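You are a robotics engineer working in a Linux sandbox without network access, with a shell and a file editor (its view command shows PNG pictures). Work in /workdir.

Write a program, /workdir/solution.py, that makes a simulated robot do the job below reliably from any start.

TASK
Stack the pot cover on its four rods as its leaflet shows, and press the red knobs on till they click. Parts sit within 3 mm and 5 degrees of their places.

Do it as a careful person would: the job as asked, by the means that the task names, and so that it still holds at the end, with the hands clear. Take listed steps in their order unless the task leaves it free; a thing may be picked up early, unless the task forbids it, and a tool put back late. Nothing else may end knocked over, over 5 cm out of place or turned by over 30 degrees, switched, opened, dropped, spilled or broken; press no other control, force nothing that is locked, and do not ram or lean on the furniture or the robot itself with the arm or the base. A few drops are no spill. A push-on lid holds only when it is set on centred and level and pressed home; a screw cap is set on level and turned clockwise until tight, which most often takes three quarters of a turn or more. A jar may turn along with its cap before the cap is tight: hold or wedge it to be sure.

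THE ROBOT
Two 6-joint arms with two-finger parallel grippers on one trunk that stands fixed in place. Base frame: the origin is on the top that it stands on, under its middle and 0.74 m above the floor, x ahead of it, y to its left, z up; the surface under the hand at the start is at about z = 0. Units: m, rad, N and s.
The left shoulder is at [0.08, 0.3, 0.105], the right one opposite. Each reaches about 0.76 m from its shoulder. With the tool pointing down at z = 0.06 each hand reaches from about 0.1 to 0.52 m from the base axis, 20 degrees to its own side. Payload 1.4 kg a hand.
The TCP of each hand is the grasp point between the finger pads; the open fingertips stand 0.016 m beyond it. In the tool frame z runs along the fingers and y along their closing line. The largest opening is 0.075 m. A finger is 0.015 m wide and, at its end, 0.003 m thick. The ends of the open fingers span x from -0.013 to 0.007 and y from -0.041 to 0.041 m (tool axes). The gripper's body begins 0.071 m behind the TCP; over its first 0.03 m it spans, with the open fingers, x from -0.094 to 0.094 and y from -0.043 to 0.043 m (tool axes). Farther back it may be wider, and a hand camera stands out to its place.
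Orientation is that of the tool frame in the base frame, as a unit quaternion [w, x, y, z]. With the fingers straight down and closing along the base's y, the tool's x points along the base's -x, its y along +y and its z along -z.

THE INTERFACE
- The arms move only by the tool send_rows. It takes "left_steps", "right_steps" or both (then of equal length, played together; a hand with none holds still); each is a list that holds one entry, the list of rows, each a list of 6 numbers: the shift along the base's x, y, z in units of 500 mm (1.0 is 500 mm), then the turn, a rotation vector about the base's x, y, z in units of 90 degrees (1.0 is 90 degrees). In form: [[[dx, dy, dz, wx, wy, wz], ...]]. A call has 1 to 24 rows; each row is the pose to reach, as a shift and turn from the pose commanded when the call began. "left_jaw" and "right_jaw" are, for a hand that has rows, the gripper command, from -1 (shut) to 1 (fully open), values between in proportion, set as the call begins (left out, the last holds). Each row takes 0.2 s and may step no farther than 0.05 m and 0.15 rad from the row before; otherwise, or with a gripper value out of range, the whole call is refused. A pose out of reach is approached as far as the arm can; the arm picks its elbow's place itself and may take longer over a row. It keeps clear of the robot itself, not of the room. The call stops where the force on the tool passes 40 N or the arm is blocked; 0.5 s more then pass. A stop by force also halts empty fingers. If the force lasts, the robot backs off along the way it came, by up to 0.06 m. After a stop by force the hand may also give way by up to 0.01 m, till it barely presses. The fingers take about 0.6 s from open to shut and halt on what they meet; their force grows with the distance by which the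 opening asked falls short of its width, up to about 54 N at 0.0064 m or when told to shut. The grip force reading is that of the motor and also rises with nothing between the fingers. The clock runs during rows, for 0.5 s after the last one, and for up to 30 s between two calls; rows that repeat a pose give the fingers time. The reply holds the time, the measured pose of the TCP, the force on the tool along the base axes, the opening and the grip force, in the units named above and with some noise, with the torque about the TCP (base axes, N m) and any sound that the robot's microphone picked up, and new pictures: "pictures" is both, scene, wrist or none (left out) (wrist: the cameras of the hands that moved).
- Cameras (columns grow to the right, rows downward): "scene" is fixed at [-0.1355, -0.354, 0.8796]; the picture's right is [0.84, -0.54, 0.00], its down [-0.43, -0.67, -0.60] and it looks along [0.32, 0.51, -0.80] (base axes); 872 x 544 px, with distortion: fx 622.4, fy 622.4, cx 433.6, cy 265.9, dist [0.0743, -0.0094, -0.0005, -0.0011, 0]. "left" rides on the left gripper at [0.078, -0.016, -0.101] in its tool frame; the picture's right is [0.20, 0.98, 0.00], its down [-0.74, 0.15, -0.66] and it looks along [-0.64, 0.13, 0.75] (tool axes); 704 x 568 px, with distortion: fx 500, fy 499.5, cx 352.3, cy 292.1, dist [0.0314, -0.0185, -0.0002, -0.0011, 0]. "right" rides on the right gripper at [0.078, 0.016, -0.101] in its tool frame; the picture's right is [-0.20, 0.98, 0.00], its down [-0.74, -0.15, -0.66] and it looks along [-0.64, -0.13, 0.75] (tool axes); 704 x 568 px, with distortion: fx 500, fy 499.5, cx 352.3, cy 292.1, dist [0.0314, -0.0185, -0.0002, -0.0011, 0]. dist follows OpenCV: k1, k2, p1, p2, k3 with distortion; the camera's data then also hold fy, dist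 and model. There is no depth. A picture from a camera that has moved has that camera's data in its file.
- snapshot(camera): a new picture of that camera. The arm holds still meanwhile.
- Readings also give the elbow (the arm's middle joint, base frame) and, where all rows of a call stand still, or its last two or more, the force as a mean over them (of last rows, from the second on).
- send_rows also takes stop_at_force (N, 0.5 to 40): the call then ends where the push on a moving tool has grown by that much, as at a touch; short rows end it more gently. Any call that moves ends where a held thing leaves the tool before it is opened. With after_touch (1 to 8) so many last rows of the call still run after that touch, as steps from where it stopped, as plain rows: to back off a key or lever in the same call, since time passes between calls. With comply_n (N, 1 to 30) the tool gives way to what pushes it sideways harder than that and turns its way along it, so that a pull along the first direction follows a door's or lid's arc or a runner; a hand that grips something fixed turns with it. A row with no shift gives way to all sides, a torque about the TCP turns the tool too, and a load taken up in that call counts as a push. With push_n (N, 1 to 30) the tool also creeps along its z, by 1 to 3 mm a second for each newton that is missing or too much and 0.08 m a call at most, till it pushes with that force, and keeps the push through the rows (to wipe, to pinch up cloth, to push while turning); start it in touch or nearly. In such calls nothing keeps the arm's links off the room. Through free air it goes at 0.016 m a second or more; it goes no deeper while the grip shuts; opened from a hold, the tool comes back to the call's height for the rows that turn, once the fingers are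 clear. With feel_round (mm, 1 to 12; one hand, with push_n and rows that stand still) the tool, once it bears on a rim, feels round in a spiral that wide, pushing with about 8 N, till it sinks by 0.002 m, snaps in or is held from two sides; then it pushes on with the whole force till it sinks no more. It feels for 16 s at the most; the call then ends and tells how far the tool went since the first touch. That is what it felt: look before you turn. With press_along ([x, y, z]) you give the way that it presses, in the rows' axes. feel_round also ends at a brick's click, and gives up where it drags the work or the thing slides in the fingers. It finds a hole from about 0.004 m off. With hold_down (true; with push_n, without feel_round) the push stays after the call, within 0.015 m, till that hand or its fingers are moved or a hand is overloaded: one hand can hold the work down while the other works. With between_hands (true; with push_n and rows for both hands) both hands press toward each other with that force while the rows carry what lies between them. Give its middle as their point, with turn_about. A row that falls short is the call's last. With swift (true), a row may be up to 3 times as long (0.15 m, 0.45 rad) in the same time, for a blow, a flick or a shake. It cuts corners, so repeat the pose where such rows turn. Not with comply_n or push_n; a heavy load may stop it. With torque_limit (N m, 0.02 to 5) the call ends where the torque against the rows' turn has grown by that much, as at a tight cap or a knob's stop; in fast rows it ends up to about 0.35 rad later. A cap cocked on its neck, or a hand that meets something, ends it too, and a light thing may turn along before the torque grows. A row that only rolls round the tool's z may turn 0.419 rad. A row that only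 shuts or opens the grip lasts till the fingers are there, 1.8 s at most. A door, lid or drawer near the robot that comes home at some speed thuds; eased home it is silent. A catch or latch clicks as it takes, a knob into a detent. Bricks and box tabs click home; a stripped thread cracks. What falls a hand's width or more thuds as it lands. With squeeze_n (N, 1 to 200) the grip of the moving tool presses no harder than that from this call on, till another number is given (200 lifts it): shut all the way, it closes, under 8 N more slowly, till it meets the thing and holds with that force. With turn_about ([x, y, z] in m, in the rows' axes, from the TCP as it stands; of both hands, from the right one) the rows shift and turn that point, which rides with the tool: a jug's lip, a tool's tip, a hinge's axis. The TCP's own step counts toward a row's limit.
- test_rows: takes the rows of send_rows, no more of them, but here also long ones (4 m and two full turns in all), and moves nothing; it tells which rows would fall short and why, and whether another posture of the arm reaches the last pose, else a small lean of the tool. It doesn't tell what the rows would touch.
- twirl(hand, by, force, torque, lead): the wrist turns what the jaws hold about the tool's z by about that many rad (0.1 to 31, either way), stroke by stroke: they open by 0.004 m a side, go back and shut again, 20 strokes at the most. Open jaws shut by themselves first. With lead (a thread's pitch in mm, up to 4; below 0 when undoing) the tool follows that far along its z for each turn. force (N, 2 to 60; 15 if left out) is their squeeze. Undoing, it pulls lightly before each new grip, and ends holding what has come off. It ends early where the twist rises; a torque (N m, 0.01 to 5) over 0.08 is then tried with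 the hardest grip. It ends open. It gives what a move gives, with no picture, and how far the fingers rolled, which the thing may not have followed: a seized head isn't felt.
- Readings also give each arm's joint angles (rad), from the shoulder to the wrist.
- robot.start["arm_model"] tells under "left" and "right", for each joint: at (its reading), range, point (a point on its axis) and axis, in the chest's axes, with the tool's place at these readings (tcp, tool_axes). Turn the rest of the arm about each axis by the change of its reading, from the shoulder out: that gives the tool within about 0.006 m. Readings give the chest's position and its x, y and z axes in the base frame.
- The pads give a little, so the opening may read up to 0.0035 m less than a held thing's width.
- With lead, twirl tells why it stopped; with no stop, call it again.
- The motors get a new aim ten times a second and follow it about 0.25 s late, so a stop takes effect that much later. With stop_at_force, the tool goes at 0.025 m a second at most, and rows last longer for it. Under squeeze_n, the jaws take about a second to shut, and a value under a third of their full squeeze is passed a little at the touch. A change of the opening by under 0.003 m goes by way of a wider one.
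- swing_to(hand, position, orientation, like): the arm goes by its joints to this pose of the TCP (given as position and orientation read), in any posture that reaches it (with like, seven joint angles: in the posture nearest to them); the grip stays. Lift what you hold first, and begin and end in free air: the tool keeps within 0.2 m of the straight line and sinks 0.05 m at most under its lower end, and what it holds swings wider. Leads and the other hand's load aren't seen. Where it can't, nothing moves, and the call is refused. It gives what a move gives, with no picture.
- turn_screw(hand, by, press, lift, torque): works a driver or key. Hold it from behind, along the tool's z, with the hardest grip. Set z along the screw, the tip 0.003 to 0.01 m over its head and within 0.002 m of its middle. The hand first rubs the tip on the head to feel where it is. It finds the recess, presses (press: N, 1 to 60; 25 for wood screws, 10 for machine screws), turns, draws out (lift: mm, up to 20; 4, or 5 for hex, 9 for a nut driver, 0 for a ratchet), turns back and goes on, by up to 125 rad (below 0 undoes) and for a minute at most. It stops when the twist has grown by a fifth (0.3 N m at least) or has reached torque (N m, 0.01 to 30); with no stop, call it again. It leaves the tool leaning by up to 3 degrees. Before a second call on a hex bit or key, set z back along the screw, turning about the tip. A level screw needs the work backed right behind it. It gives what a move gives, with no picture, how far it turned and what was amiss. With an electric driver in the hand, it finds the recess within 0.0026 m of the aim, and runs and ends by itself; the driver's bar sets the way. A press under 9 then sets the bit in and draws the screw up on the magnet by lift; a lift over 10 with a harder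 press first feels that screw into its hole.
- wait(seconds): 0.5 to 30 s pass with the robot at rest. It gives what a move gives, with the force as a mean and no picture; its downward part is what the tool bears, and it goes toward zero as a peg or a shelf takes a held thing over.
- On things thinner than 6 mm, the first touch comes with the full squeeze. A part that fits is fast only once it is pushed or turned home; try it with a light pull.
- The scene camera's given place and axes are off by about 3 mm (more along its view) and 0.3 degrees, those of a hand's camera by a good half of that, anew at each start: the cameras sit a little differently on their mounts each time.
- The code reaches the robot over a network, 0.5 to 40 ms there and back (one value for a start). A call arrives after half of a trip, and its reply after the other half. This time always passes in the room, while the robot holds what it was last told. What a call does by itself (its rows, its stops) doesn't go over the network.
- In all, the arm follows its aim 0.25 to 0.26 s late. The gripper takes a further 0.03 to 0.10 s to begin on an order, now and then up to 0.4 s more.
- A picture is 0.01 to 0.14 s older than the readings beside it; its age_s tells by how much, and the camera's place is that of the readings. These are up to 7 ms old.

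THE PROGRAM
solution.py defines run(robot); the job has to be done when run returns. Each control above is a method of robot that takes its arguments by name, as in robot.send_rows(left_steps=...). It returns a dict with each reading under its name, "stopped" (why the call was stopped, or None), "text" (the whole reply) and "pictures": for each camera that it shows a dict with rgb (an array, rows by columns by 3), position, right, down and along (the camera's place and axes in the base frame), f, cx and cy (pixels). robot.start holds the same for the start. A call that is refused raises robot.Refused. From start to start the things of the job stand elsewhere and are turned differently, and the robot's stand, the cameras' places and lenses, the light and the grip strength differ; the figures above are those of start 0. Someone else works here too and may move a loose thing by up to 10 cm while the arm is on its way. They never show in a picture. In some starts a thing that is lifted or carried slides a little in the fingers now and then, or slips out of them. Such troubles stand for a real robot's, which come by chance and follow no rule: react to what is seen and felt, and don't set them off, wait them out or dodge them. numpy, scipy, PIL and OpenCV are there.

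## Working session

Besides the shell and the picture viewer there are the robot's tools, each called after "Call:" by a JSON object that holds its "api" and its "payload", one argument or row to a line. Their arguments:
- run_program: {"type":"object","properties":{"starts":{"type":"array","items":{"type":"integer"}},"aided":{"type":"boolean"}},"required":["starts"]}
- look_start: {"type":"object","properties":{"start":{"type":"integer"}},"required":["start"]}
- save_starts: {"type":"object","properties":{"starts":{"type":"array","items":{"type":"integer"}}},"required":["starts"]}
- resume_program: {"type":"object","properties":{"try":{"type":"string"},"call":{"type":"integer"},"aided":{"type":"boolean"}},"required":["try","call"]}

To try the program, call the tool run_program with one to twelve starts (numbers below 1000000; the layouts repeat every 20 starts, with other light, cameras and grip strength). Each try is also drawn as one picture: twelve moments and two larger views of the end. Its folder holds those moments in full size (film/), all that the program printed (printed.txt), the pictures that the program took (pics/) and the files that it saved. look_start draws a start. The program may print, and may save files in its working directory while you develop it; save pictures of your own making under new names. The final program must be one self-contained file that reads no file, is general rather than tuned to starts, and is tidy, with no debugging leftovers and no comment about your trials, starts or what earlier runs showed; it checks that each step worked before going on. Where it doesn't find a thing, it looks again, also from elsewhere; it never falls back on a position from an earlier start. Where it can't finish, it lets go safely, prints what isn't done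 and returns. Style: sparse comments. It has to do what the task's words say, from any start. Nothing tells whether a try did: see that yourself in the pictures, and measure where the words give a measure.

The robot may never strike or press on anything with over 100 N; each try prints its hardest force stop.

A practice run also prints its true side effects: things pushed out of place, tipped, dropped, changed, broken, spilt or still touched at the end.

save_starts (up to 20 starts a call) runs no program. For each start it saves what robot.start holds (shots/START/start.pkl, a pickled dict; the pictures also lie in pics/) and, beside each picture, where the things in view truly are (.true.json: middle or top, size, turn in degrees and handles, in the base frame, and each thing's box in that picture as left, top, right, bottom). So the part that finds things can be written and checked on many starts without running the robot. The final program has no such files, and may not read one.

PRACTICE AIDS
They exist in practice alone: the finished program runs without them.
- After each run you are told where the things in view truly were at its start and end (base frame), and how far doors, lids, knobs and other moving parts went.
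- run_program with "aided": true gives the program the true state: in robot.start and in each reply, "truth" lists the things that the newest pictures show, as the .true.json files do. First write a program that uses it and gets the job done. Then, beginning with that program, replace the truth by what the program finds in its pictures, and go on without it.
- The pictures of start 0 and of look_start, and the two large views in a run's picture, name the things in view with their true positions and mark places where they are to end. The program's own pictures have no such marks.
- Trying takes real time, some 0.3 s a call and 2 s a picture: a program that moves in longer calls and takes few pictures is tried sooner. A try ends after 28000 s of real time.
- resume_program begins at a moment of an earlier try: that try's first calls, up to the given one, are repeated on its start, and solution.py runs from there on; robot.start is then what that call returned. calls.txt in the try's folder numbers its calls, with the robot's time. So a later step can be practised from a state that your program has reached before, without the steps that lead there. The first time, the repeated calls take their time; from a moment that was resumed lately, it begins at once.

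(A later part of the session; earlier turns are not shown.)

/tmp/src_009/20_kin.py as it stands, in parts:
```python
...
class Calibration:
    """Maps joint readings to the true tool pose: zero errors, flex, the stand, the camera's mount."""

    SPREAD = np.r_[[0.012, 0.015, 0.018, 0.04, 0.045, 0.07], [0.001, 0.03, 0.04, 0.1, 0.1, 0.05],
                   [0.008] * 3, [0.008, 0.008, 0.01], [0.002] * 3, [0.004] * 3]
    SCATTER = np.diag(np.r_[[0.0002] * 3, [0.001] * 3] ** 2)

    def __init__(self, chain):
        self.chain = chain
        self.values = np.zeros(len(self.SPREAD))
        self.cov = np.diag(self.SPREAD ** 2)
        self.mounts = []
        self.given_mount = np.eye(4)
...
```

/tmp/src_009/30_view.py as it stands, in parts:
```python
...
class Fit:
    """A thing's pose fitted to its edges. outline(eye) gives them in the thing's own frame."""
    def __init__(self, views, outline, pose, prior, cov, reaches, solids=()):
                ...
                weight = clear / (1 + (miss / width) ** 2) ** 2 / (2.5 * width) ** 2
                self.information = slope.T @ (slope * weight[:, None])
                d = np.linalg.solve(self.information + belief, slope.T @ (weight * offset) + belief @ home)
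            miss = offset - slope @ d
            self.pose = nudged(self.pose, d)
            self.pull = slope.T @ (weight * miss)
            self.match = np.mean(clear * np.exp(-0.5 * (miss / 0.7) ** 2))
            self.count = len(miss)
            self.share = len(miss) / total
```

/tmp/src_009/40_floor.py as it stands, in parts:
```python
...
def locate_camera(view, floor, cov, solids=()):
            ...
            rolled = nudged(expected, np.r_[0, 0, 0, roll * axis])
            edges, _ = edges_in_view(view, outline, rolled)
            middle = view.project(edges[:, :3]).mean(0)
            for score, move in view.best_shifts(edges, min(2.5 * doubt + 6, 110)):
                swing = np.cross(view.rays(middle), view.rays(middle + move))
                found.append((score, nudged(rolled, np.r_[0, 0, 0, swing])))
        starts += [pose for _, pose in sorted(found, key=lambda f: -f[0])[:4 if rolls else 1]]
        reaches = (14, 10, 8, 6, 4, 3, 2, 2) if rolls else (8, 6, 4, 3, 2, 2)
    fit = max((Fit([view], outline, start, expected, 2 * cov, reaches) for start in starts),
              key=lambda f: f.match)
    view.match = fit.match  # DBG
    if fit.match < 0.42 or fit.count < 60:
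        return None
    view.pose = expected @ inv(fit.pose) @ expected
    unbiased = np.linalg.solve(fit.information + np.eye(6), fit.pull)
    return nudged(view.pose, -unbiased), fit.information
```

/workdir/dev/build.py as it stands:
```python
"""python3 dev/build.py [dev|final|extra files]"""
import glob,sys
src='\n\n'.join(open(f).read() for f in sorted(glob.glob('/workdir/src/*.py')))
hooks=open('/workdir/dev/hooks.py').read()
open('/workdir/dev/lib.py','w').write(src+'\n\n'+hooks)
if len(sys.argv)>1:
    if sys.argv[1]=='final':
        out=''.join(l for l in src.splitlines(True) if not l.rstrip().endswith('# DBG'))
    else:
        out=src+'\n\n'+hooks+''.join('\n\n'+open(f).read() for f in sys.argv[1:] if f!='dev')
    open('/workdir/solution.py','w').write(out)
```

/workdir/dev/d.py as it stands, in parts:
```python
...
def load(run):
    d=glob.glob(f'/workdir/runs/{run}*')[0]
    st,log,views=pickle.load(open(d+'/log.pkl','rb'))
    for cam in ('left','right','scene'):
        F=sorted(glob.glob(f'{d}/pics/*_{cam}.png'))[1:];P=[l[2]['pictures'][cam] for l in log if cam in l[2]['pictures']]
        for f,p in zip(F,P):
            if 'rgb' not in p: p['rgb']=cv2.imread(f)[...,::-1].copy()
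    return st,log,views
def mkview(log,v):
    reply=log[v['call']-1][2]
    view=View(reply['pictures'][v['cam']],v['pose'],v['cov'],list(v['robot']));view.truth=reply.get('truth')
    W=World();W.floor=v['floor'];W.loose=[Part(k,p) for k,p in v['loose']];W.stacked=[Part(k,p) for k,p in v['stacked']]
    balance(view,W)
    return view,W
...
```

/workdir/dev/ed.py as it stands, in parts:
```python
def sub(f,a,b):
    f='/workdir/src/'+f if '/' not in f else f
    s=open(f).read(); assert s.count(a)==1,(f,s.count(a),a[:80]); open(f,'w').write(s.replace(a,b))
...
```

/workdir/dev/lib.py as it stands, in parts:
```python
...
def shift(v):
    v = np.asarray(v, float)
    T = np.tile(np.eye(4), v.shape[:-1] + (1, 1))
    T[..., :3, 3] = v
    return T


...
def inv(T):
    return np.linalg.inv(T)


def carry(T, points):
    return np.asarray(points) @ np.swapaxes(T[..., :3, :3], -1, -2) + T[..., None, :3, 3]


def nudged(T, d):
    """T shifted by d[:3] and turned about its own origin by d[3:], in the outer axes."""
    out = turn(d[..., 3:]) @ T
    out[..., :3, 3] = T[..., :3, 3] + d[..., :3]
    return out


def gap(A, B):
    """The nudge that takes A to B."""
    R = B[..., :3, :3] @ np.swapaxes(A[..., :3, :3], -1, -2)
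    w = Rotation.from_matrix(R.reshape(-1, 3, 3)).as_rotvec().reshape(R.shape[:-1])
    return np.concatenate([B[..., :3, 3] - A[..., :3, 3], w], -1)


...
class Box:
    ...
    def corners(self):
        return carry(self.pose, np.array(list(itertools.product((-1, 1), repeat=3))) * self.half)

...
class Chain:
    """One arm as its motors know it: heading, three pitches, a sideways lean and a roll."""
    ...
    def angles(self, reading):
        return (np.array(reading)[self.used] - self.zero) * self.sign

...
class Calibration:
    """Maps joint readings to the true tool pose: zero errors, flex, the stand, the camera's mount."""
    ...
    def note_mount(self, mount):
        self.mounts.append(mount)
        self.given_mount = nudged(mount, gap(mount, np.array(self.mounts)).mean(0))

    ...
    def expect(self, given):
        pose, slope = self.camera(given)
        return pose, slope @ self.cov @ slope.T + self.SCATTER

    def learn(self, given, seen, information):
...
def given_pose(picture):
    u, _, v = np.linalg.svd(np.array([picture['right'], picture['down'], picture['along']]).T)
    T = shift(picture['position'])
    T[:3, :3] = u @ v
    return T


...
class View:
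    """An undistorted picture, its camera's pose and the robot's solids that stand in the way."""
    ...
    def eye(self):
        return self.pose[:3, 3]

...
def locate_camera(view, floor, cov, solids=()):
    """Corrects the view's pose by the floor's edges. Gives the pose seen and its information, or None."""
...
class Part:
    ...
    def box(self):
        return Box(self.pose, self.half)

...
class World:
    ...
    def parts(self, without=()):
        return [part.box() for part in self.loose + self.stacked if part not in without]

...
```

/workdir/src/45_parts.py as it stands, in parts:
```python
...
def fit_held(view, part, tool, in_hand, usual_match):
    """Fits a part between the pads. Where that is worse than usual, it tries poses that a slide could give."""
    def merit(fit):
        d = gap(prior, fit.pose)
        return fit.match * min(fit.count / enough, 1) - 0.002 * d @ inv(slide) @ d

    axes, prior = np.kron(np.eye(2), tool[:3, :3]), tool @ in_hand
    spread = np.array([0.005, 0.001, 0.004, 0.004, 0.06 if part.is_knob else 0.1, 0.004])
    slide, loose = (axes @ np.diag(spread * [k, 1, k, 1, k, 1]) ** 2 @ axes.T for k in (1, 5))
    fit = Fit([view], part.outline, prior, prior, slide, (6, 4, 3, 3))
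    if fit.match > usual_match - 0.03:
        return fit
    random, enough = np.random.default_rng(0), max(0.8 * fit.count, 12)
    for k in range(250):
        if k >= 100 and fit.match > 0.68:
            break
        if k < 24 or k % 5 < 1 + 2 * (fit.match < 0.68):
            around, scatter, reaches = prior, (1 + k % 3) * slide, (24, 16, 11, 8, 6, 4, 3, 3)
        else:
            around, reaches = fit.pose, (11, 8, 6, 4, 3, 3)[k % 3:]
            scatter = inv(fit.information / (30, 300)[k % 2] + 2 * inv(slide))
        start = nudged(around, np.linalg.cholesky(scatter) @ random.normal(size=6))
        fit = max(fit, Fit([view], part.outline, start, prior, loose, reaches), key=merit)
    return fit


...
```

View /tmp/m.png

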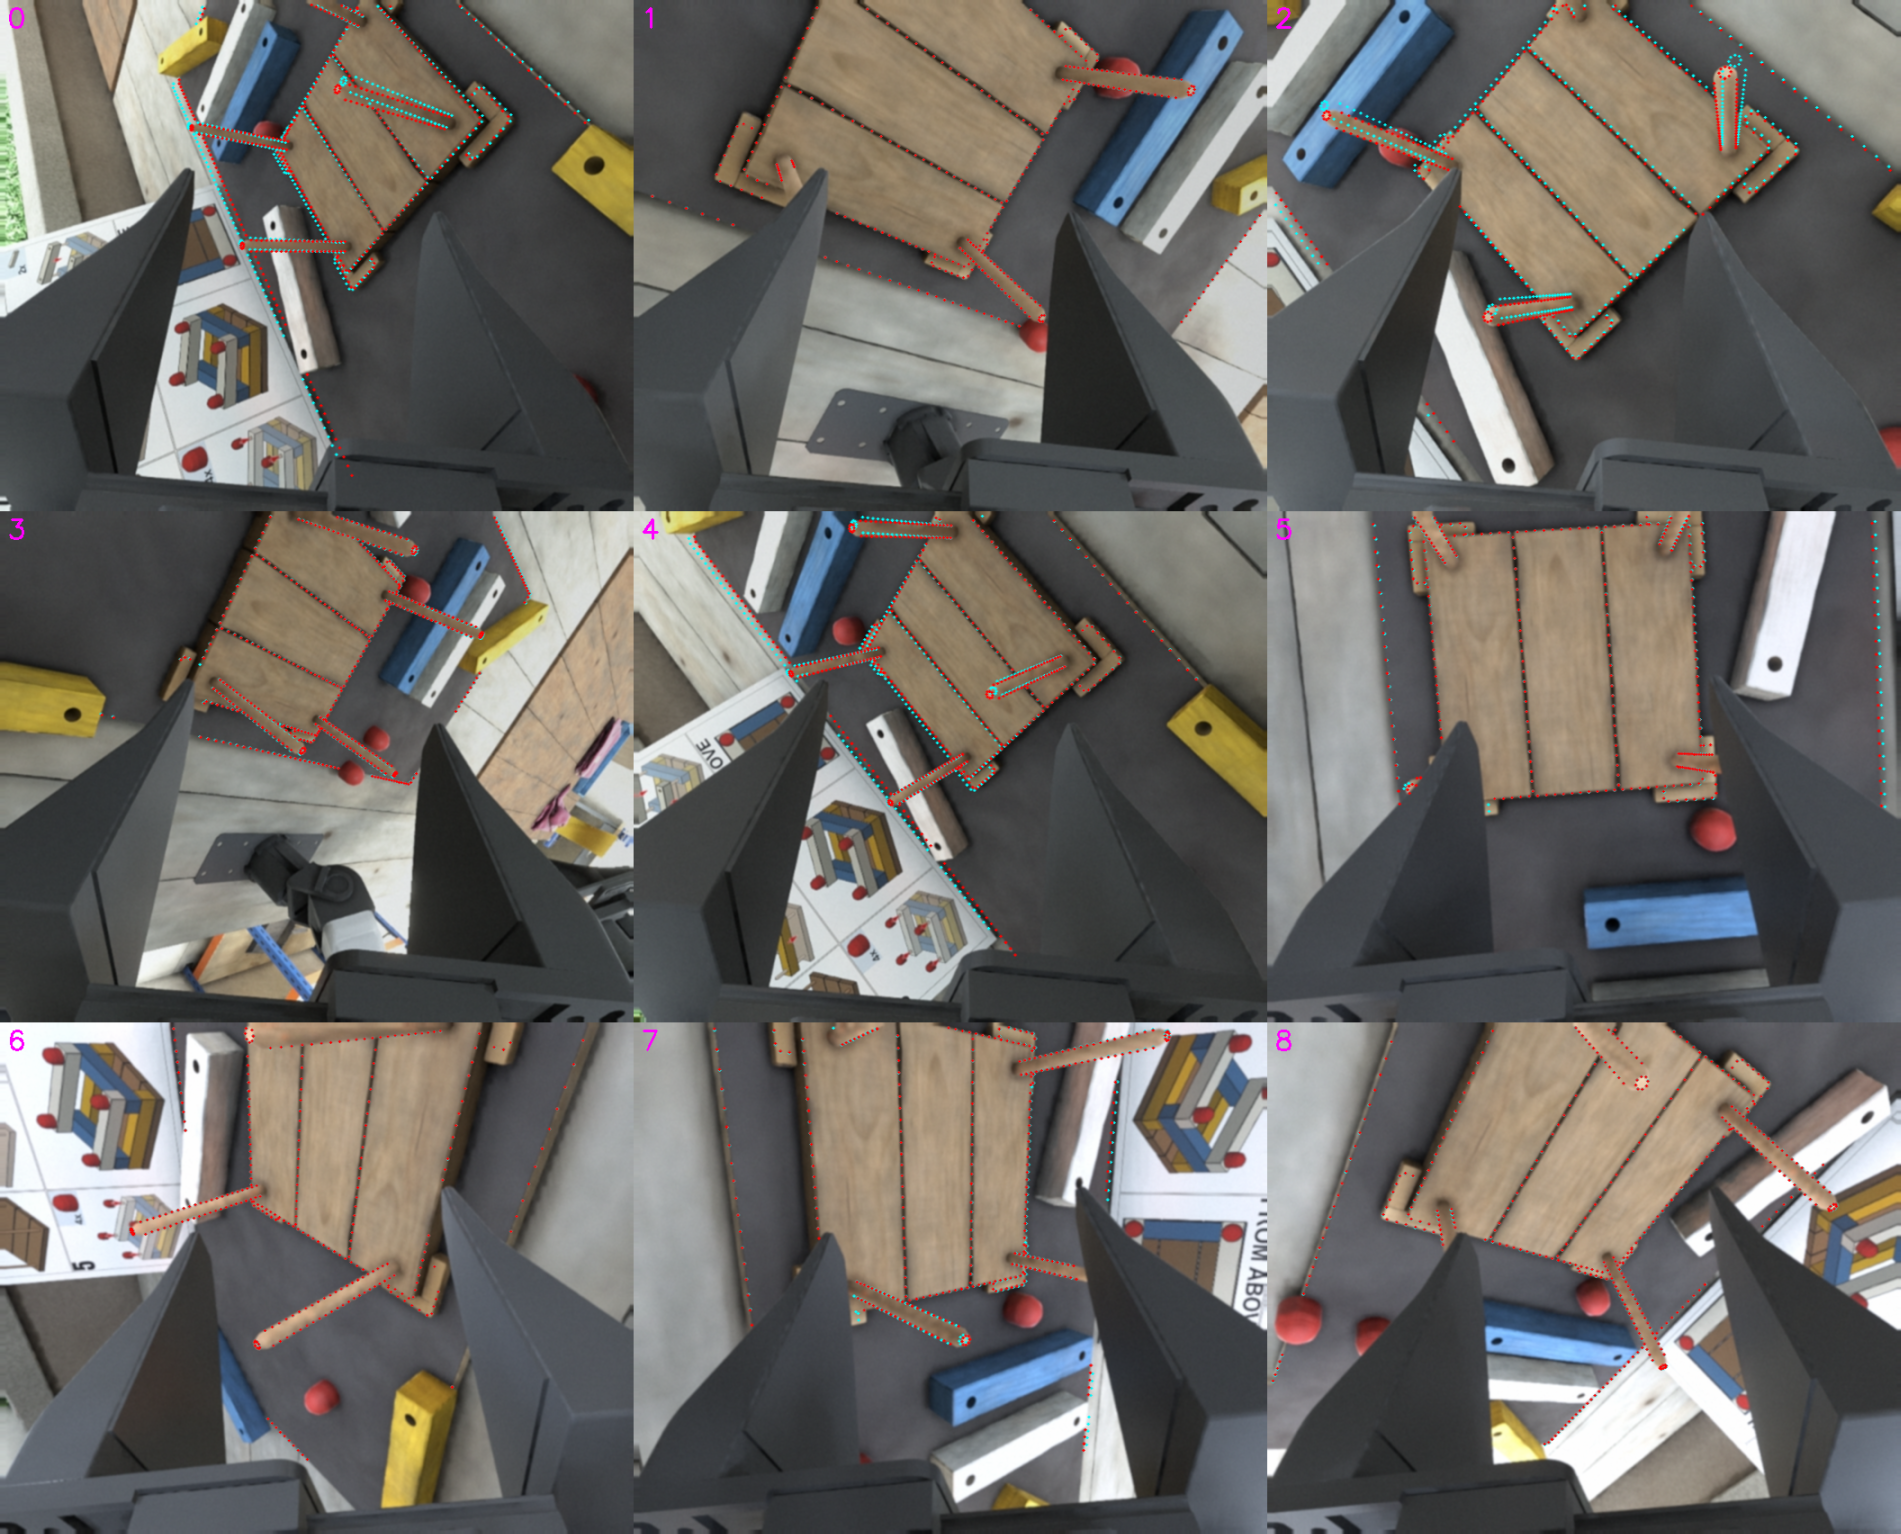

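```bash
cd /workdir/dev && ls; nproc; cat hooks.py | head -70; cat par.sh; sed -n 1,68p ../src/20_kin.py | grep -n "def \|class "
```

```text
build.py
d.py
e2.py
ed.py
hooks.py
kin0.py
lib.py
mock.py
par.sh
rec.py
t1.py
t10.py
t2.py
t3.pkl
t3.py
t4.py
t5.py
t6.py
t7.py
t8.py
t9.py
tb.py
tcham.py
tdet.py
tfl.py
theld.py
tin.py
tlie.py
tmap.py
tmiss.py
tplan.py
tseat.py
tself.py
tself2.py
tslide.py
twall.py
twhite.py
tz.py
u.py
2
import pickle, time, traceback
np.set_printoptions(precision=4,suppress=True,linewidth=200)
LIMIT=6000
class Rec:
    """Development wrapper: logs every call."""
    now=None
    def __init__(s, robot):
        s.r=robot; s.start=robot.start; s.Refused=robot.Refused; s.log=[]; s.t0=time.time(); s.wait=0
        s.lines=[]; s.views=[]; s.t=0; Rec.now=s; s.npic=0
    def __getattr__(s,name):
        def call(**kw):
            if time.time()-s.t0>LIMIT or s.t>1100: raise RuntimeError('watchdog')
            t=time.time(); r=getattr(s.r,name)(**kw); s.wait+=time.time()-t
            s.t=r.get('time_s',s.t); s.last=r
            s.log.append((name,kw,{**r,'pictures':{c:{k:v for k,v in p.items() if k!='rgb'} for c,p in r['pictures'].items()}},time.time()-t))
            for l in r.get('text','').split('\n'):
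                if 'leant' in l or 'out of reach' in l: trace('   NOTE:',l)
            if r.get('stopped'): trace('   stopped:',r['stopped'])
            for k in r:
                if ('sound' in k or 'heard' in k) and r[k]: trace('   sound:',k,r[k])
            return r
        return call
    def save(s,extra=None):
        pickle.dump((s.start,s.log,s.views),open('log.pkl','wb'))
        open('trace.txt','w').write('\n'.join(s.lines)+'\n')
        print('real',round(time.time()-s.t0),'waiting',round(s.wait),'sim',round(s.t),'calls',len(s.log),'views',len(s.views))
VERBOSE=[False]
def trace(*a):
    s=Rec.now
    if s and time.time()-s.t0>LIMIT+60: raise RuntimeError('watchdog')
    line=(f'[{len(s.log)} t={s.t:.0f}] ' if s else '')+' '.join(str(round(x,4)) if isinstance(x,float) else str(x) for x in a)
    if s: s.lines.append(line)
    if VERBOSE[0]: print(line)
def mm(d): return (np.asarray(d)*1000).round(1)
def brief(p): return f'{p.kind} {mm(p.pose[:3,3])} yaw {np.arctan2(p.pose[1,0],p.pose[0,0])/DEG:.0f} tilt {p.tilt()/DEG:.0f} m {p.match:.2f} s {p.sharpness:.2f}'
def keep_view(view,world,name,arm=None):
    s=Rec.now
    if s is None: return
    s.views.append(dict(call=len(s.log),cam=name,pose=view.pose,cov=view.cov,robot=np.array(view.robot),floor=world.floor,
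        loose=[(p.kind,p.pose) for p in world.loose],stacked=[(p.kind,p.pose) for p in world.stacked],
        held=None if arm is None or arm.held is None else (arm.held.kind,arm.in_hand),
        mount=None if arm is None else arm.calibration.mount(),opening=None if arm is None else arm.opening))
if 'run' in globals():
    _run=run
    def run(robot):
        robot=Rec(robot)
        try: _run(robot)
        except Exception: print(traceback.format_exc()[-1500:])
        finally: robot.save()
#!/bin/bash
# par.sh script argA argB
export OMP_NUM_THREADS=1 OPENBLAS_NUM_THREADS=1
cd /workdir; (timeout 560 python3 $1 $2 > /tmp/a.txt 2>&1 &  timeout 560 python3 $1 $3 > /tmp/b.txt 2>&1; wait); cat /tmp/a.txt /tmp/b.txt; date
6:class Chain:
9:    def __init__(self, model, chest):
30:    def angles(self, reading):
33:    def joints(self, q):
41:    def pose(self, q):
47:    def solve(self, T):
68:class Calibration:
```

```bash
cd /workdir/dev && cat > tcal.py <<'E'
import sys;sys.path.insert(0,'/workdir/dev')
from d import *
import os,time
runs=[r for r in sorted(os.listdir('/workdir/runs')) if r.startswith(('011','012','014','015','016')) and r not in('014_start22','012_start34')]
k=int(sys.argv[1]) if sys.argv[1].isdigit() else None
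for run in (runs[k::2] if k is not None else [sys.argv[1]]):
    st,log,views=load(run);t0=time.time()
    cal={}
    for n in('left','right'):
        cal[n]=Calibration(Chain(st['arm_model'][n],np.array(st['chest position'])))
    tf=[t for t in st['truth'] if 'floor' in t['name']][0]['centre']
    first=[];M=[];E=[];nf=0
    for i,r in enumerate(views[:46 if '48' in run else 34 if '35' in run else 60]):
        if r['cam']=='scene': continue
        n=r['cam'];c=cal[n];reply=log[r['call']-1][2];pic=reply['pictures'][n]
        reading=c.chain.pose(c.chain.angles(reply[n+'_joint angles']));reading[:3,3]=reply[n+'_position']
        given=given_pose(pic);c.note_mount(inv(reading)@given)
        pose,cov=c.expect(given);D=pose@inv(r['pose'])
        v=View(pic,pose,cov,list(carry(D,r['robot'])))
        seen=locate_camera(v,r['floor'],cov,[Part(*p).box().corners() for p in r['loose']+r['stacked']])
        m=getattr(v,'match',None)
        if len(c.sights)<4: first.append(int(100*(m or 0)))
        elif m: M.append(m);nf+=seen is None
        if seen is not None: c.learn(given,*seen)
        if r['held']:
            P=inv(r['floor'])@c.expect(given)[0]@inv(r['mount'])@r['held'][1]
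            if abs(P[:2,3]).max()<.075 and P[2,3]<.17:
                T=[np.array(t['centre'])-[tf[0],tf[1],0] for t in reply['truth']]
                e=min((P[:3,3]-t for t in T),key=np.linalg.norm)
                if np.linalg.norm(e)<.02: E.append(np.linalg.norm(e[:2])*1000)
                if k is None: print(i,n,m,(e*1000).round(1))
    print(run,first,'mean %.3f'%np.mean(M),'false',nf,'err mean %.2f max %.1f'%(np.mean(E),max(E)),'t %.0f'%(time.time()-t0),flush=True)
E
cd .. && python3 dev/build.py && bash dev/par.sh dev/tcal.py 0 1
```

```text
011_start30 [71, 71, 81, 81, 73, 72, 80, 76] mean 0.728 false 0 err mean 1.18 max 2.1 t 3
011_start37 [75, 79, 76, 79, 73, 69, 75, 66] mean 0.686 false 1 err mean 0.67 max 1.9 t 3
012_start21 [83, 75, 86, 80, 71, 73, 79, 82] mean 0.718 false 2 err mean 0.79 max 1.8 t 3
012_start23 [79, 76, 78, 73, 75, 81, 82, 81] mean 0.737 false 3 err mean 0.92 max 2.2 t 3
012_start26 [81, 72, 83, 82, 74, 83, 82, 84] mean 0.772 false 2 err mean 0.56 max 1.0 t 3
012_start33 [71, 74, 71, 70, 70, 75, 73, 76] mean 0.694 false 2 err mean 0.69 max 1.2 t 3
014_start35 [76, 73, 79, 78, 75, 79, 77, 71] mean 0.680 false 1 err mean 0.86 max 1.5 t 2
014_start39 [80, 73, 81, 75, 75, 78, 80, 74] mean 0.741 false 0 err mean 0.82 max 2.1 t 3
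014_start44 [80, 77, 82, 80, 68, 72, 76, 71] mean 0.653 false 1 err mean 1.04 max 2.1 t 3
014_start48 [43, 74, 46, 70, 59, 72, 55, 68] mean 0.447 false 9 err mean 2.87 max 4.4 t 3
014_start56 [73, 74, 78, 82, 71, 73, 69, 75] mean 0.705 false 1 err mean 0.75 max 1.4 t 3
011_start34 [72, 70, 69, 65, 70, 80, 77, 79] mean 0.731 false 1 err mean 1.64 max 4.8 t 3
011_start45 [74, 73, 76, 72, 76, 78, 75, 77] mean 0.646 false 1 err mean 0.73 max 1.5 t 3
012_start22 [75, 74, 76, 76, 77, 76, 73, 78] mean 0.753 false 0 err mean 0.62 max 1.1 t 3
012_start24 [74, 71, 78, 71, 75, 70, 79, 71] mean 0.636 false 2 err mean 0.63 max 1.2 t 3
012_start29 [82, 79, 83, 80, 84, 83, 84, 79] mean 0.781 false 0 err mean 0.57 max 1.1 t 3
014_start32 [74, 77, 78, 77, 78, 80, 81, 82] mean 0.779 false 0 err mean 0.76 max 1.9 t 3
014_start38 [82, 80, 87, 81, 75, 68, 74, 69] mean 0.725 false 0 err mean 0.93 max 1.6 t 3
014_start40 [73, 77, 72, 81, 81, 82, 78, 70] mean 0.732 false 3 err mean 0.95 max 2.5 t 3
014_start47 [80, 79, 82, 78, 78, 81, 79, 75] mean 0.759 false 0 err mean 0.63 max 1.6 t 3
014_start51 [81, 77, 79, 81, 78, 71, 80, 71] mean 0.691 false 4 err mean 0.94 max 2.5 t 3
014_start57 [75, 76, 75, 81, 74, 79, 84, 78] mean 0.722 false 1 err mean 1.00 max 1.6 t 3
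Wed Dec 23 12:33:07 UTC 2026
```

```bash
cd /workdir/dev && cat > /tmp/a.py <<'E'
import sys;sys.path.insert(0,'/workdir/dev')
from d import *
import os
for run in ('014_start48','014_start47','014_start44'):
    st,log,views=load(run)
    print(run,st['chest position'],st['chest axes'],[l[2].get('chest axes') for l in log[10:12]])
    cal={n:Calibration(Chain(st['arm_model'][n],np.array(st['chest position']))) for n in('left','right')}
    for i,r in enumerate(views[:9]):
        if r['cam']=='scene': continue
        n=r['cam'];c=cal[n];reply=log[r['call']-1][2];pic=reply['pictures'][n]
        reading=c.chain.pose(c.chain.angles(reply[n+'_joint angles']));reading[:3,3]=reply[n+'_position']
        given=given_pose(pic);c.note_mount(inv(reading)@given)
        v,W=mkview(log,r);solids=[b.corners() for b in W.parts()]
        p0=v.pose.copy();rng=np.random.default_rng(0);best=(0,None)
        for k in range(25):
            cc=W.floor[:3,3]+[0,0,.028]
            v.pose=shift(cc)@nudged(np.eye(4),np.r_[0,0,rng.normal()*.003,rng.normal(size=2)*.03,0]*(k>0))@shift(-cc)@p0
            s=locate_camera(v,W.floor,np.diag([.01]*3+[.03]*3)**2,solids)
            if s is not None and v.match>best[0]: best=(v.match,s)
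        if best[1] is None: continue
        e=gap(c.expect(given)[0],best[1][0]);sd=np.sqrt(np.diag(c.expect(given)[1]))
        c.learn(given,*best[1])
        print(i,n,round(best[0],2),'innov',(e*1000).round(1),'sd',(sd*1000).round(1),'resid',(gap(c.expect(given)[0],best[1][0])*1000).round(1))
    for n in cal: print(n,(cal[n].values/Calibration.SPREAD).round(1))
E
python3 /tmp/a.py
```

```text
014_start48 [0.0002, 0.0, 0.105] [[1.0, 0.0, 0.0], [0.0, 1.0, 0.0], [0.0, 0.0, 1.0]] [[[1.0, 0.0, 0.0], [0.0, 1.0, 0.0], [0.0, 0.0, 1.0]], [[1.0, 0.0, 0.0], [0.0, 1.0, 0.0], [0.0, 0.0, 1.0]]]
0 left 0.73 innov [-14.3   6.6   1.8 -22.5 -76.   22.3] sd [10.7 10.2 13.1 39.9 76.3 48.4] resid [-0.  -0.  -0.  -0.1 -0.1  0.1]
1 left 0.75 innov [-2.2 -6.3 -6.4 -4.7 10.1 -5.3] sd [ 5.6  4.3  5.2 18.  13.4  7.5] resid [ 0.1 -0.  -0.  -0.1  0.  -0.5]
2 left 0.76 innov [ 0.1 -2.   1.6  1.  -1.  -3.8] sd [1.5 1.3 1.6 5.6 5.1 2.2] resid [-0.1 -0.3  0.3 -0.3  0.2 -2.7]
3 left 0.81 innov [-0.5  1.3 -0.5 -2.9  0.6  2.3] sd [0.9 0.5 0.7 2.4 2.3 2.1] resid [ 0.   0.4 -0.3 -1.3  1.1  1. ]
4 left 0.75 innov [-0.8  0.6 -0.2  2.1 -0.4 -2.6] sd [0.9 0.9 0.5 2.4 1.9 1.6] resid [-0.1  0.2 -0.   0.7 -0.8 -1.6]
5 right 0.66 innov [ -0.7  -0.4   3.1  -0.5 -36.3 -65. ] sd [12.8  9.4 12.1 45.9 64.9 57.8] resid [-0.1  0.  -0.  -0.1 -0.4 -0.2]
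6 right 0.73 innov [-9.4  5.  -3.  10.9 -5.9 -2.3] sd [ 5.3  5.3  3.8 26.  15.1  4.9] resid [-0.   0.  -0.  -0.1 -0.1 -0.4]
7 right 0.69 innov [-2.5 -0.3  0.4  3.2 -9.9  6.1] sd [1.7 1.3 1.5 3.7 9.5 3.8] resid [-0.1 -0.1 -0.1  0.4 -0.5  0.8]
8 right 0.73 innov [ 0.6  1.   0.8 -2.1  4.1 -0.3] sd [0.5 0.7 0.7 2.  2.4 1.6] resid [ 0.1  0.2  0.3 -0.9  1.5  0.2]
left [ 0.1 -0.5 -0.7 -1.6  0.4  0.   0.   0.8  0.4  0.3  0.9  0.7 -2.   0.8 -0.2 -0.7 -0.6  0.1  0.9  0.2 -1.1 -0.4 -1.3 -0.1]
right [-0.2 -0.4 -0.5 -1.6  0.3 -1.1  0.   1.  -0.7 -0.5  0.   0.1 -1.7  0.2 -0.6 -1.2 -0.9 -0.2  0.   0.1 -1.8  0.9  0.9  0.1]
014_start47 [-0.0001, -0.0, 0.1049] [[1.0, 0.0, 0.0], [0.0, 1.0, 0.0], [0.0, 0.0, 1.0]] [[[1.0, 0.0, 0.0], [0.0, 1.0, 0.0], [0.0, 0.0, 1.0]], [[1.0, 0.0, 0.0], [0.0, 1.0, 0.0], [0.0, 0.0, 1.0]]]
0 left 0.81 innov [ -0.9   4.4   5.8 -26.9 -21.3   4.9] sd [11.3  9.  11.8 59.6 56.1 54.1] resid [-0.  0. -0. -0. -0. -0.]
1 left 0.8 innov [ 2.4  2.6  2.2 35.3 -3.8 -3.8] sd [ 5.2  6.1  4.2 26.9 21.2  5.8] resid [ 0.   0.  -0.1  0.2 -0.2 -0.3]
2 left 0.84 innov [-0.1 -3.6 -0.5  2.2 -0.8 -7.4] sd [1.5 2.2 1.7 3.6 5.2 2.3] resid [-0.2 -0.1  0.2 -0.   1.2 -3.2]
3 left 0.8 innov [-0.9  0.2 -0.6 -1.1 -2.4  1.8] sd [1.4 1.1 0.8 3.4 4.6 1.8] resid [-0.1 -0.1 -0.1 -0.1 -0.1  0.6]
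4 right 0.79 innov [  5.2  12.6  -3.2 -30.2  19.1 -32.8] sd [11.3 10.6 14.4 42.1 72.7 52.7] resid [-0.  0.  0. -0. -0. -0.]
5 right 0.82 innov [-2.2 -3.1 -3.  -2.2  0.7 -6.1] sd [ 4.3  3.7  3.5 10.8  8.9  6.5] resid [-0.  -0.  -0.   0.1  0.4 -0.5]
6 right 0.81 innov [-1.2  2.  -0.2 -3.4 -3.4  1.7] sd [1.1 1.1 2.2 4.  3.  2. ] resid [-0.1  0.1  0.  -0.6 -0.8  0.8]
7 right 0.77 innov [-0.1 -0.9 -2.2 -3.6 -4.2  1.3] sd [0.9 0.8 0.8 2.5 2.5 1.6] resid [ 0.  -0.1 -0.5 -0.7 -0.8  1.2]
8 left 0.78 innov [ 0.1  0.4 -0.5 -1.3  1.   1.4] sd [0.5 0.5 0.5 2.4 1.9 1.5] resid [ 0.1  0.2 -0.2 -0.8  0.6  1.1]
left [ 0.4  0.9 -0.2  0.4 -0.6 -0.   0.  -0.5 -0.2  0.9  0.2  0.1  0.4  0.8 -0.4  0.6 -2.2  0.3  1.6 -0.5 -0.8  0.2 -0.6  0.1]
right [ 0.5 -0.3  0.1  0.3 -0.6 -0.5  0.   0.6  0.3  0.2  0.1  0.9  0.8  0.5 -0.2 -0.8 -1.4  0.4  0.1  0.9  0.7 -0.8  0.1 -0.2]
014_start44 [-0.0001, -0.0001, 0.105] [[1.0, 0.0, 0.0], [0.0, 1.0, 0.0], [0.0, 0.0, 1.0]] [[[1.0, 0.0, 0.0], [0.0, 1.0, 0.0], [0.0, 0.0, 1.0]], [[1.0, 0.0, 0.0], [0.0, 1.0, 0.0], [0.0, 0.0, 1.0]]]
0 left 0.8 innov [-10.4  -4.6   2.3  19.5 -36.7  35.5] sd [12.3  9.4 12.3 42.  75.8 46.9] resid [-0.  -0.  -0.   0.  -0.1  0.1]
1 left 0.79 innov [ -9.3  -5.4  -5.9  -1.8 -12.2   0. ] sd [ 6.3  4.9  5.2 23.4 16.8  6.1] resid [-0.   0.  -0.1 -0.  -0.3 -0.3]
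2 left 0.83 innov [-0.8  0.3 -1.1 -2.  -0.3 -0. ] sd [1.8 1.2 1.2 5.3 4.1 3.1] resid [ 0.   0.  -0.2 -0.4  0.1  0.1]
3 left 0.81 innov [-0.2 -1.1  1.9  3.  -5.3 -2.8] sd [0.9 0.7 1.  2.8 2.9 1.6] resid [-0.1 -0.2  0.3  0.2 -0.9 -2. ]
4 right 0.69 innov [11.6 -0.5 -3.7 22.7 52.9 16.1] sd [13.   9.2 11.9 46.6 70.3 50.5] resid [ 0.1 -0.   0.   0.1  0.1  0.1]
5 right 0.73 innov [ 11.5   1.1  -0.2 -69.1   8.1   3.2] sd [ 6.6  5.3  4.3 28.3 18.   3.9] resid [-0.   0.  -0.  -0.3 -0.2 -0.3]
6 right 0.77 innov [-1.3  2.2 -0.1  3.9  2.4  5.9] sd [1.6 1.7 1.7 6.4 7.  3.8] resid [-0.1  0.  -0.   0.2 -0.2  0.9]
7 right 0.74 innov [-3.3  0.1 -0.5 -2.4 -2.8  2.7] sd [0.9 1.6 0.6 4.4 2.9 1.9] resid [-0.6 -0.2  0.4 -0.3 -0.2  2. ]
left [-0.2  0.3 -0.4 -1.2  0.9  0.4  0.   0.9  0.4  0.4  0.9  0.3 -1.9 -0.2  0.2 -0.4 -2.  -0.1  0.  -0.6 -0.5 -0.2  0.   0.1]
right [-0.8  1.2 -0.3  2.3  0.6  0.6  0.   0.3 -0.2  0.5  0.3  0.2  2.   0.4 -0.8 -0.3 -2.5 -0.6 -0.4  0.4  1.1  0.1 -0.6 -0.1]
```

```bash
cd /workdir && cat > /tmp/e.py <<'E'
import sys;sys.path.insert(0,'/workdir/dev')
from ed import *
sub('src/40_floor.py','''    fit = max((Fit([view], outline, start, expected, 2 * cov, reaches) for start in starts),
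              key=lambda f: f.match)
''','''    fit = max((Fit([view], outline, start, expected, 4 * cov, reaches) for start in starts), key=lambda f: f.match)
    random = np.random.default_rng(0)
    for k in range(24 if fit.match < 0.6 else 8 * (doubt > 3)):
        start = fit.jolted(random, 4 * cov, (500, 3000)[k % 2])
        fit = max(fit, Fit([view], outline, start, expected, 4 * cov, (6, 4, 3, 2, 2)), key=lambda f: f.match)
''')
sub('src/30_view.py','''            self.share = len(miss) / total
''','''            self.share = len(miss) / total

    def jolted(self, random, cov, strength):
        """A pose nearby, off mostly in the ways that the edges leave open."""
        scatter = inv(self.information / strength + inv(cov))
        return nudged(self.pose, np.linalg.cholesky(scatter) @ random.normal(size=6))
''')
sub('src/45_parts.py','''            around, scatter, reaches = prior, (1 + k % 3) * slide, (24, 16, 11, 8, 6, 4, 3, 3)
        else:
            around, reaches = fit.pose, (11, 8, 6, 4, 3, 3)[k % 3:]
            scatter = inv(fit.information / (30, 300)[k % 2] + 2 * inv(slide))
        start = nudged(around, np.linalg.cholesky(scatter) @ random.normal(size=6))
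''','''            start = nudged(prior, np.linalg.cholesky((1 + k % 3) * slide) @ random.normal(size=6))
            reaches = (24, 16, 11, 8, 6, 4, 3, 3)
        else:
            start, reaches = fit.jolted(random, slide / 2, (30, 300)[k % 2]), (11, 8, 6, 4, 3, 3)[k % 3:]
''')
sub('src/20_kin.py','[0.008] * 3, [0.008, 0.008, 0.01]','[0.012, 0.008, 0.008], [0.008, 0.015, 0.01]')
E
cat dev/ed.py; python3 /tmp/e.py && python3 dev/build.py && bash dev/par.sh dev/tcal.py 0 1
```

```text
def sub(f,a,b):
    f='/workdir/src/'+f if '/' not in f else f
    s=open(f).read(); assert s.count(a)==1,(f,s.count(a),a[:80]); open(f,'w').write(s.replace(a,b))
def cut(f,a,b,new):
    f='/workdir/src/'+f if '/' not in f else f
    s=open(f).read(); i=s.index(a); j=s.index(b,i+1) if b else len(s); open(f,'w').write(s[:i]+new+s[j:])
011_start30 [71, 71, 81, 82, 73, 72, 80, 77] mean 0.752 false 0 err mean 1.15 max 2.1 t 5
011_start37 [75, 79, 76, 80, 73, 69, 75, 67] mean 0.735 false 0 err mean 0.85 max 2.0 t 6
012_start21 [83, 75, 86, 81, 71, 73, 79, 82] mean 0.779 false 0 err mean 0.71 max 1.4 t 6
012_start23 [79, 76, 78, 73, 75, 81, 82, 83] mean 0.789 false 1 err mean 0.85 max 1.5 t 6
012_start26 [81, 72, 83, 82, 74, 83, 82, 84] mean 0.824 false 0 err mean 0.51 max 1.0 t 5
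012_start33 [71, 74, 71, 70, 70, 76, 73, 78] mean 0.745 false 1 err mean 0.67 max 1.1 t 5
014_start35 [76, 73, 79, 79, 75, 79, 78, 72] mean 0.732 false 0 err mean 0.74 max 1.4 t 5
014_start39 [80, 73, 82, 75, 75, 78, 80, 74] mean 0.797 false 0 err mean 0.59 max 1.2 t 5
014_start44 [80, 78, 81, 81, 68, 72, 76, 73] mean 0.705 false 0 err mean 1.01 max 2.1 t 7
014_start48 [72, 74, 75, 79, 66, 72, 67, 70] mean 0.709 false 0 err mean 1.28 max 2.8 t 5
014_start56 [73, 74, 79, 82, 71, 73, 69, 76] mean 0.721 false 0 err mean 0.75 max 1.4 t 6
011_start34 [73, 70, 69, 65, 70, 81, 77, 79] mean 0.776 false 0 err mean 1.66 max 4.7 t 4
011_start45 [74, 73, 76, 74, 76, 78, 75, 78] mean 0.694 false 0 err mean 0.71 max 1.3 t 5
012_start22 [75, 74, 76, 76, 77, 76, 74, 78] mean 0.776 false 0 err mean 0.63 max 1.1 t 6
012_start24 [74, 71, 78, 72, 75, 70, 80, 72] mean 0.699 false 0 err mean 0.67 max 1.5 t 7
012_start29 [82, 79, 84, 80, 84, 84, 84, 79] mean 0.801 false 0 err mean 0.55 max 1.1 t 5
014_start32 [74, 78, 78, 78, 79, 80, 81, 82] mean 0.791 false 0 err mean 0.75 max 1.9 t 4
014_start38 [82, 80, 87, 81, 75, 70, 74, 70] mean 0.781 false 0 err mean 0.85 max 2.0 t 5
014_start40 [73, 77, 72, 82, 81, 82, 78, 69] mean 0.770 false 0 err mean 0.89 max 2.5 t 5
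014_start47 [80, 79, 83, 79, 78, 81, 79, 76] mean 0.790 false 0 err mean 0.63 max 1.6 t 4
014_start51 [81, 77, 79, 81, 78, 71, 80, 75] mean 0.749 false 1 err mean 0.81 max 2.2 t 5
014_start57 [75, 76, 75, 81, 74, 79, 84, 78] mean 0.778 false 0 err mean 0.92 max 2.9 t 5
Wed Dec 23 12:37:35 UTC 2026
```

```bash
cd /workdir && sed -i 's/if k is None: print(i,n,m,(e\*1000).round(1))/if k is None: print(i,n,r["held"][0],m and round(m,2),(e*1000).round(1),None if seen is None else ((inv(r["floor"])@v.pose@inv(r["mount"])@r["held"][1]-P)[:3,3]*1000).round(1))/' dev/tcal.py && for r in 014_start48 014_start57 014_start40; do python3 dev/tcal.py $r; done
```

```text
12 right yellow 0.62 [-0.7 -1.4 -0.3] [0.1 0.3 0.3]
13 right yellow 0.62 [-0.1 -1.3 -0.6] [-0.3  0.6  0.3]
14 right yellow 0.7 [-0.6 -0.4 -0.6] [0.6 0.1 0.2]
15 right yellow 0.68 [-0.7 -1.2  0. ] [-0.   0.2  0.1]
16 right yellow 0.66 [ 0.3 -1.  -0. ] [-0.4  0.4  0.1]
17 right yellow 0.62 [-0.1 -1.   0.1] [-0.   0.2  0.1]
22 right yellow 0.8 [-0.3 -1.4 -0.3] [-0.1  0.5  0.3]
23 right yellow 0.82 [-0.2 -1.1  0.3] [-0.2  0.3  0.3]
24 right yellow 0.77 [ 0.2  0.7 -0.3] [ 0.3 -0.3  0. ]
25 right yellow 0.81 [ 0.4 -0.6 -0.4] [-0.3  0.2  0.3]
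26 right yellow 0.81 [-0.  -0.8  0.7] [-0.2  0.1  0.1]
27 right yellow 0.81 [ 0.4 -1.1  0.8] [-0.1  0.1  0.2]
32 right blue 0.78 [ 0.1 -0.5  0.2] [ 0.1 -0.  -0.2]
33 right blue 0.82 [ 0.2 -0.3 -0. ] [ 0.1 -0.1 -0.1]
38 left blue 0.6 [-2.3 -0.6  0.7] [ 0.  -0.1  0.1]
39 left blue None [-1.9 -1.2 -0.1] None
40 left blue 0.81 [ 0.  -0.   0.4] [-0.1 -0.3  0.1]
41 left blue None [-2.3 -1.7  0.7] None
42 left blue None [-0.6 -0.3  0.1] None
43 left blue None [-2.2 -1.7 -0.5] None
45 left blue None [-2.1 -0.7 -0.1] None
014_start48 [72, 74, 75, 79, 66, 72, 67, 70] mean 0.709 false 0 err mean 1.28 max 2.8 t 5
11 right yellow 0.76 [-0.2  0.2  0.7] [ 0.2 -0.3 -0.1]
12 right yellow 0.76 [0.6 0.2 0.5] [-0.1 -0.  -0.1]
20 right yellow 0.88 [ 0.7 -0.3  0.7] [-0.3  0.5  0.2]
21 right yellow 0.9 [ 0.2 -0.9  0.7] [-0.3  0.4  0.2]
26 right blue 0.92 [ 0.3 -0.   1. ] [ 0.  -0.  -0.1]
27 right blue 0.92 [-0.4  0.9  0.9] [ 0.1 -0.3 -0. ]
32 left blue 0.79 [-0.6  0.1  0.6] [-0.  -0.1 -0. ]
33 left blue None [-2.5 -1.4  0. ] None
38 left white 0.69 [-0.3  0.9  0. ] [-0.  -0.1 -0.1]
39 left white 0.68 [0.3 0.2 0.1] [-0.2 -0.2  0. ]
44 right white 0.79 [0.4 1.4 0.9] [ 0.1 -0.1 -0. ]
45 right white 0.78 [ 0.4 -0.8  0.1] [-0.3 -0.   0.2]
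50 right red 0.79 [-0.6  0.2 -0.3] [ 0.1 -0.3 -0. ]
51 right red 0.7 [-0.   0.2 -0.7] [-0.1  0.   0. ]
56 right red 0.83 [ 0.7 -0.8  0.3] [-0.2  0.1 -0. ]
57 right red None [ 1.1 -1.2  0.4] None
014_start57 [75, 76, 75, 81, 74, 79, 84, 78] mean 0.778 false 0 err mean 0.92 max 2.9 t 5
13 right yellow 0.73 [0.6 0.2 0.2] [-0.3  0.1 -0. ]
14 right yellow 0.68 [ 1.2 -0.5  1.1] [-0.5  0.2 -0.1]
19 left yellow 0.75 [-0.4  0.3  0.9] [-0.1  0.   0.1]
20 left yellow 0.75 [0.6 2.4 0.7] [-0.4 -0.5  0.4]
25 left blue 0.91 [-0.5  0.6  1.4] [-0.  -0.4 -0.1]
26 left blue 0.89 [-0.2  0.4  0.3] [ 0.  -0.  -0.1]
31 left blue 0.84 [0.5 1.  0.7] [-0.1 -0.4 -0.2]
32 left blue 0.85 [0.2 0.4 0.7] [-0.1 -0.1 -0.2]
37 left white 0.78 [-1.   0.3  2. ] [ 0.2 -0.   0.1]
38 left white 0.83 [-0.7 -0.4  1.2] [ 0.2  0.1 -0. ]
46 left white 0.8 [-0.8 -1.   0.8] [ 0.2  0.1 -0. ]
47 left white 0.83 [0.8 1.1 0.8] [-0.5  0.   0.1]
52 left red 0.89 [-0.2 -0.4 -0.6] [0.6 0.1 0. ]
53 left red 0.89 [ 0.2 -0.8 -0.9] [0.4 0.1 0.1]
58 left red 0.52 [0.2 0.2 0.9] [-0.6  0.1  0.1]
59 left red 0.56 [ 0.5 -0.  -0.1] [-0.6 -0.1  0.1]
014_start40 [73, 77, 72, 82, 81, 82, 78, 69] mean 0.770 false 0 err mean 0.89 max 2.5 t 5
```

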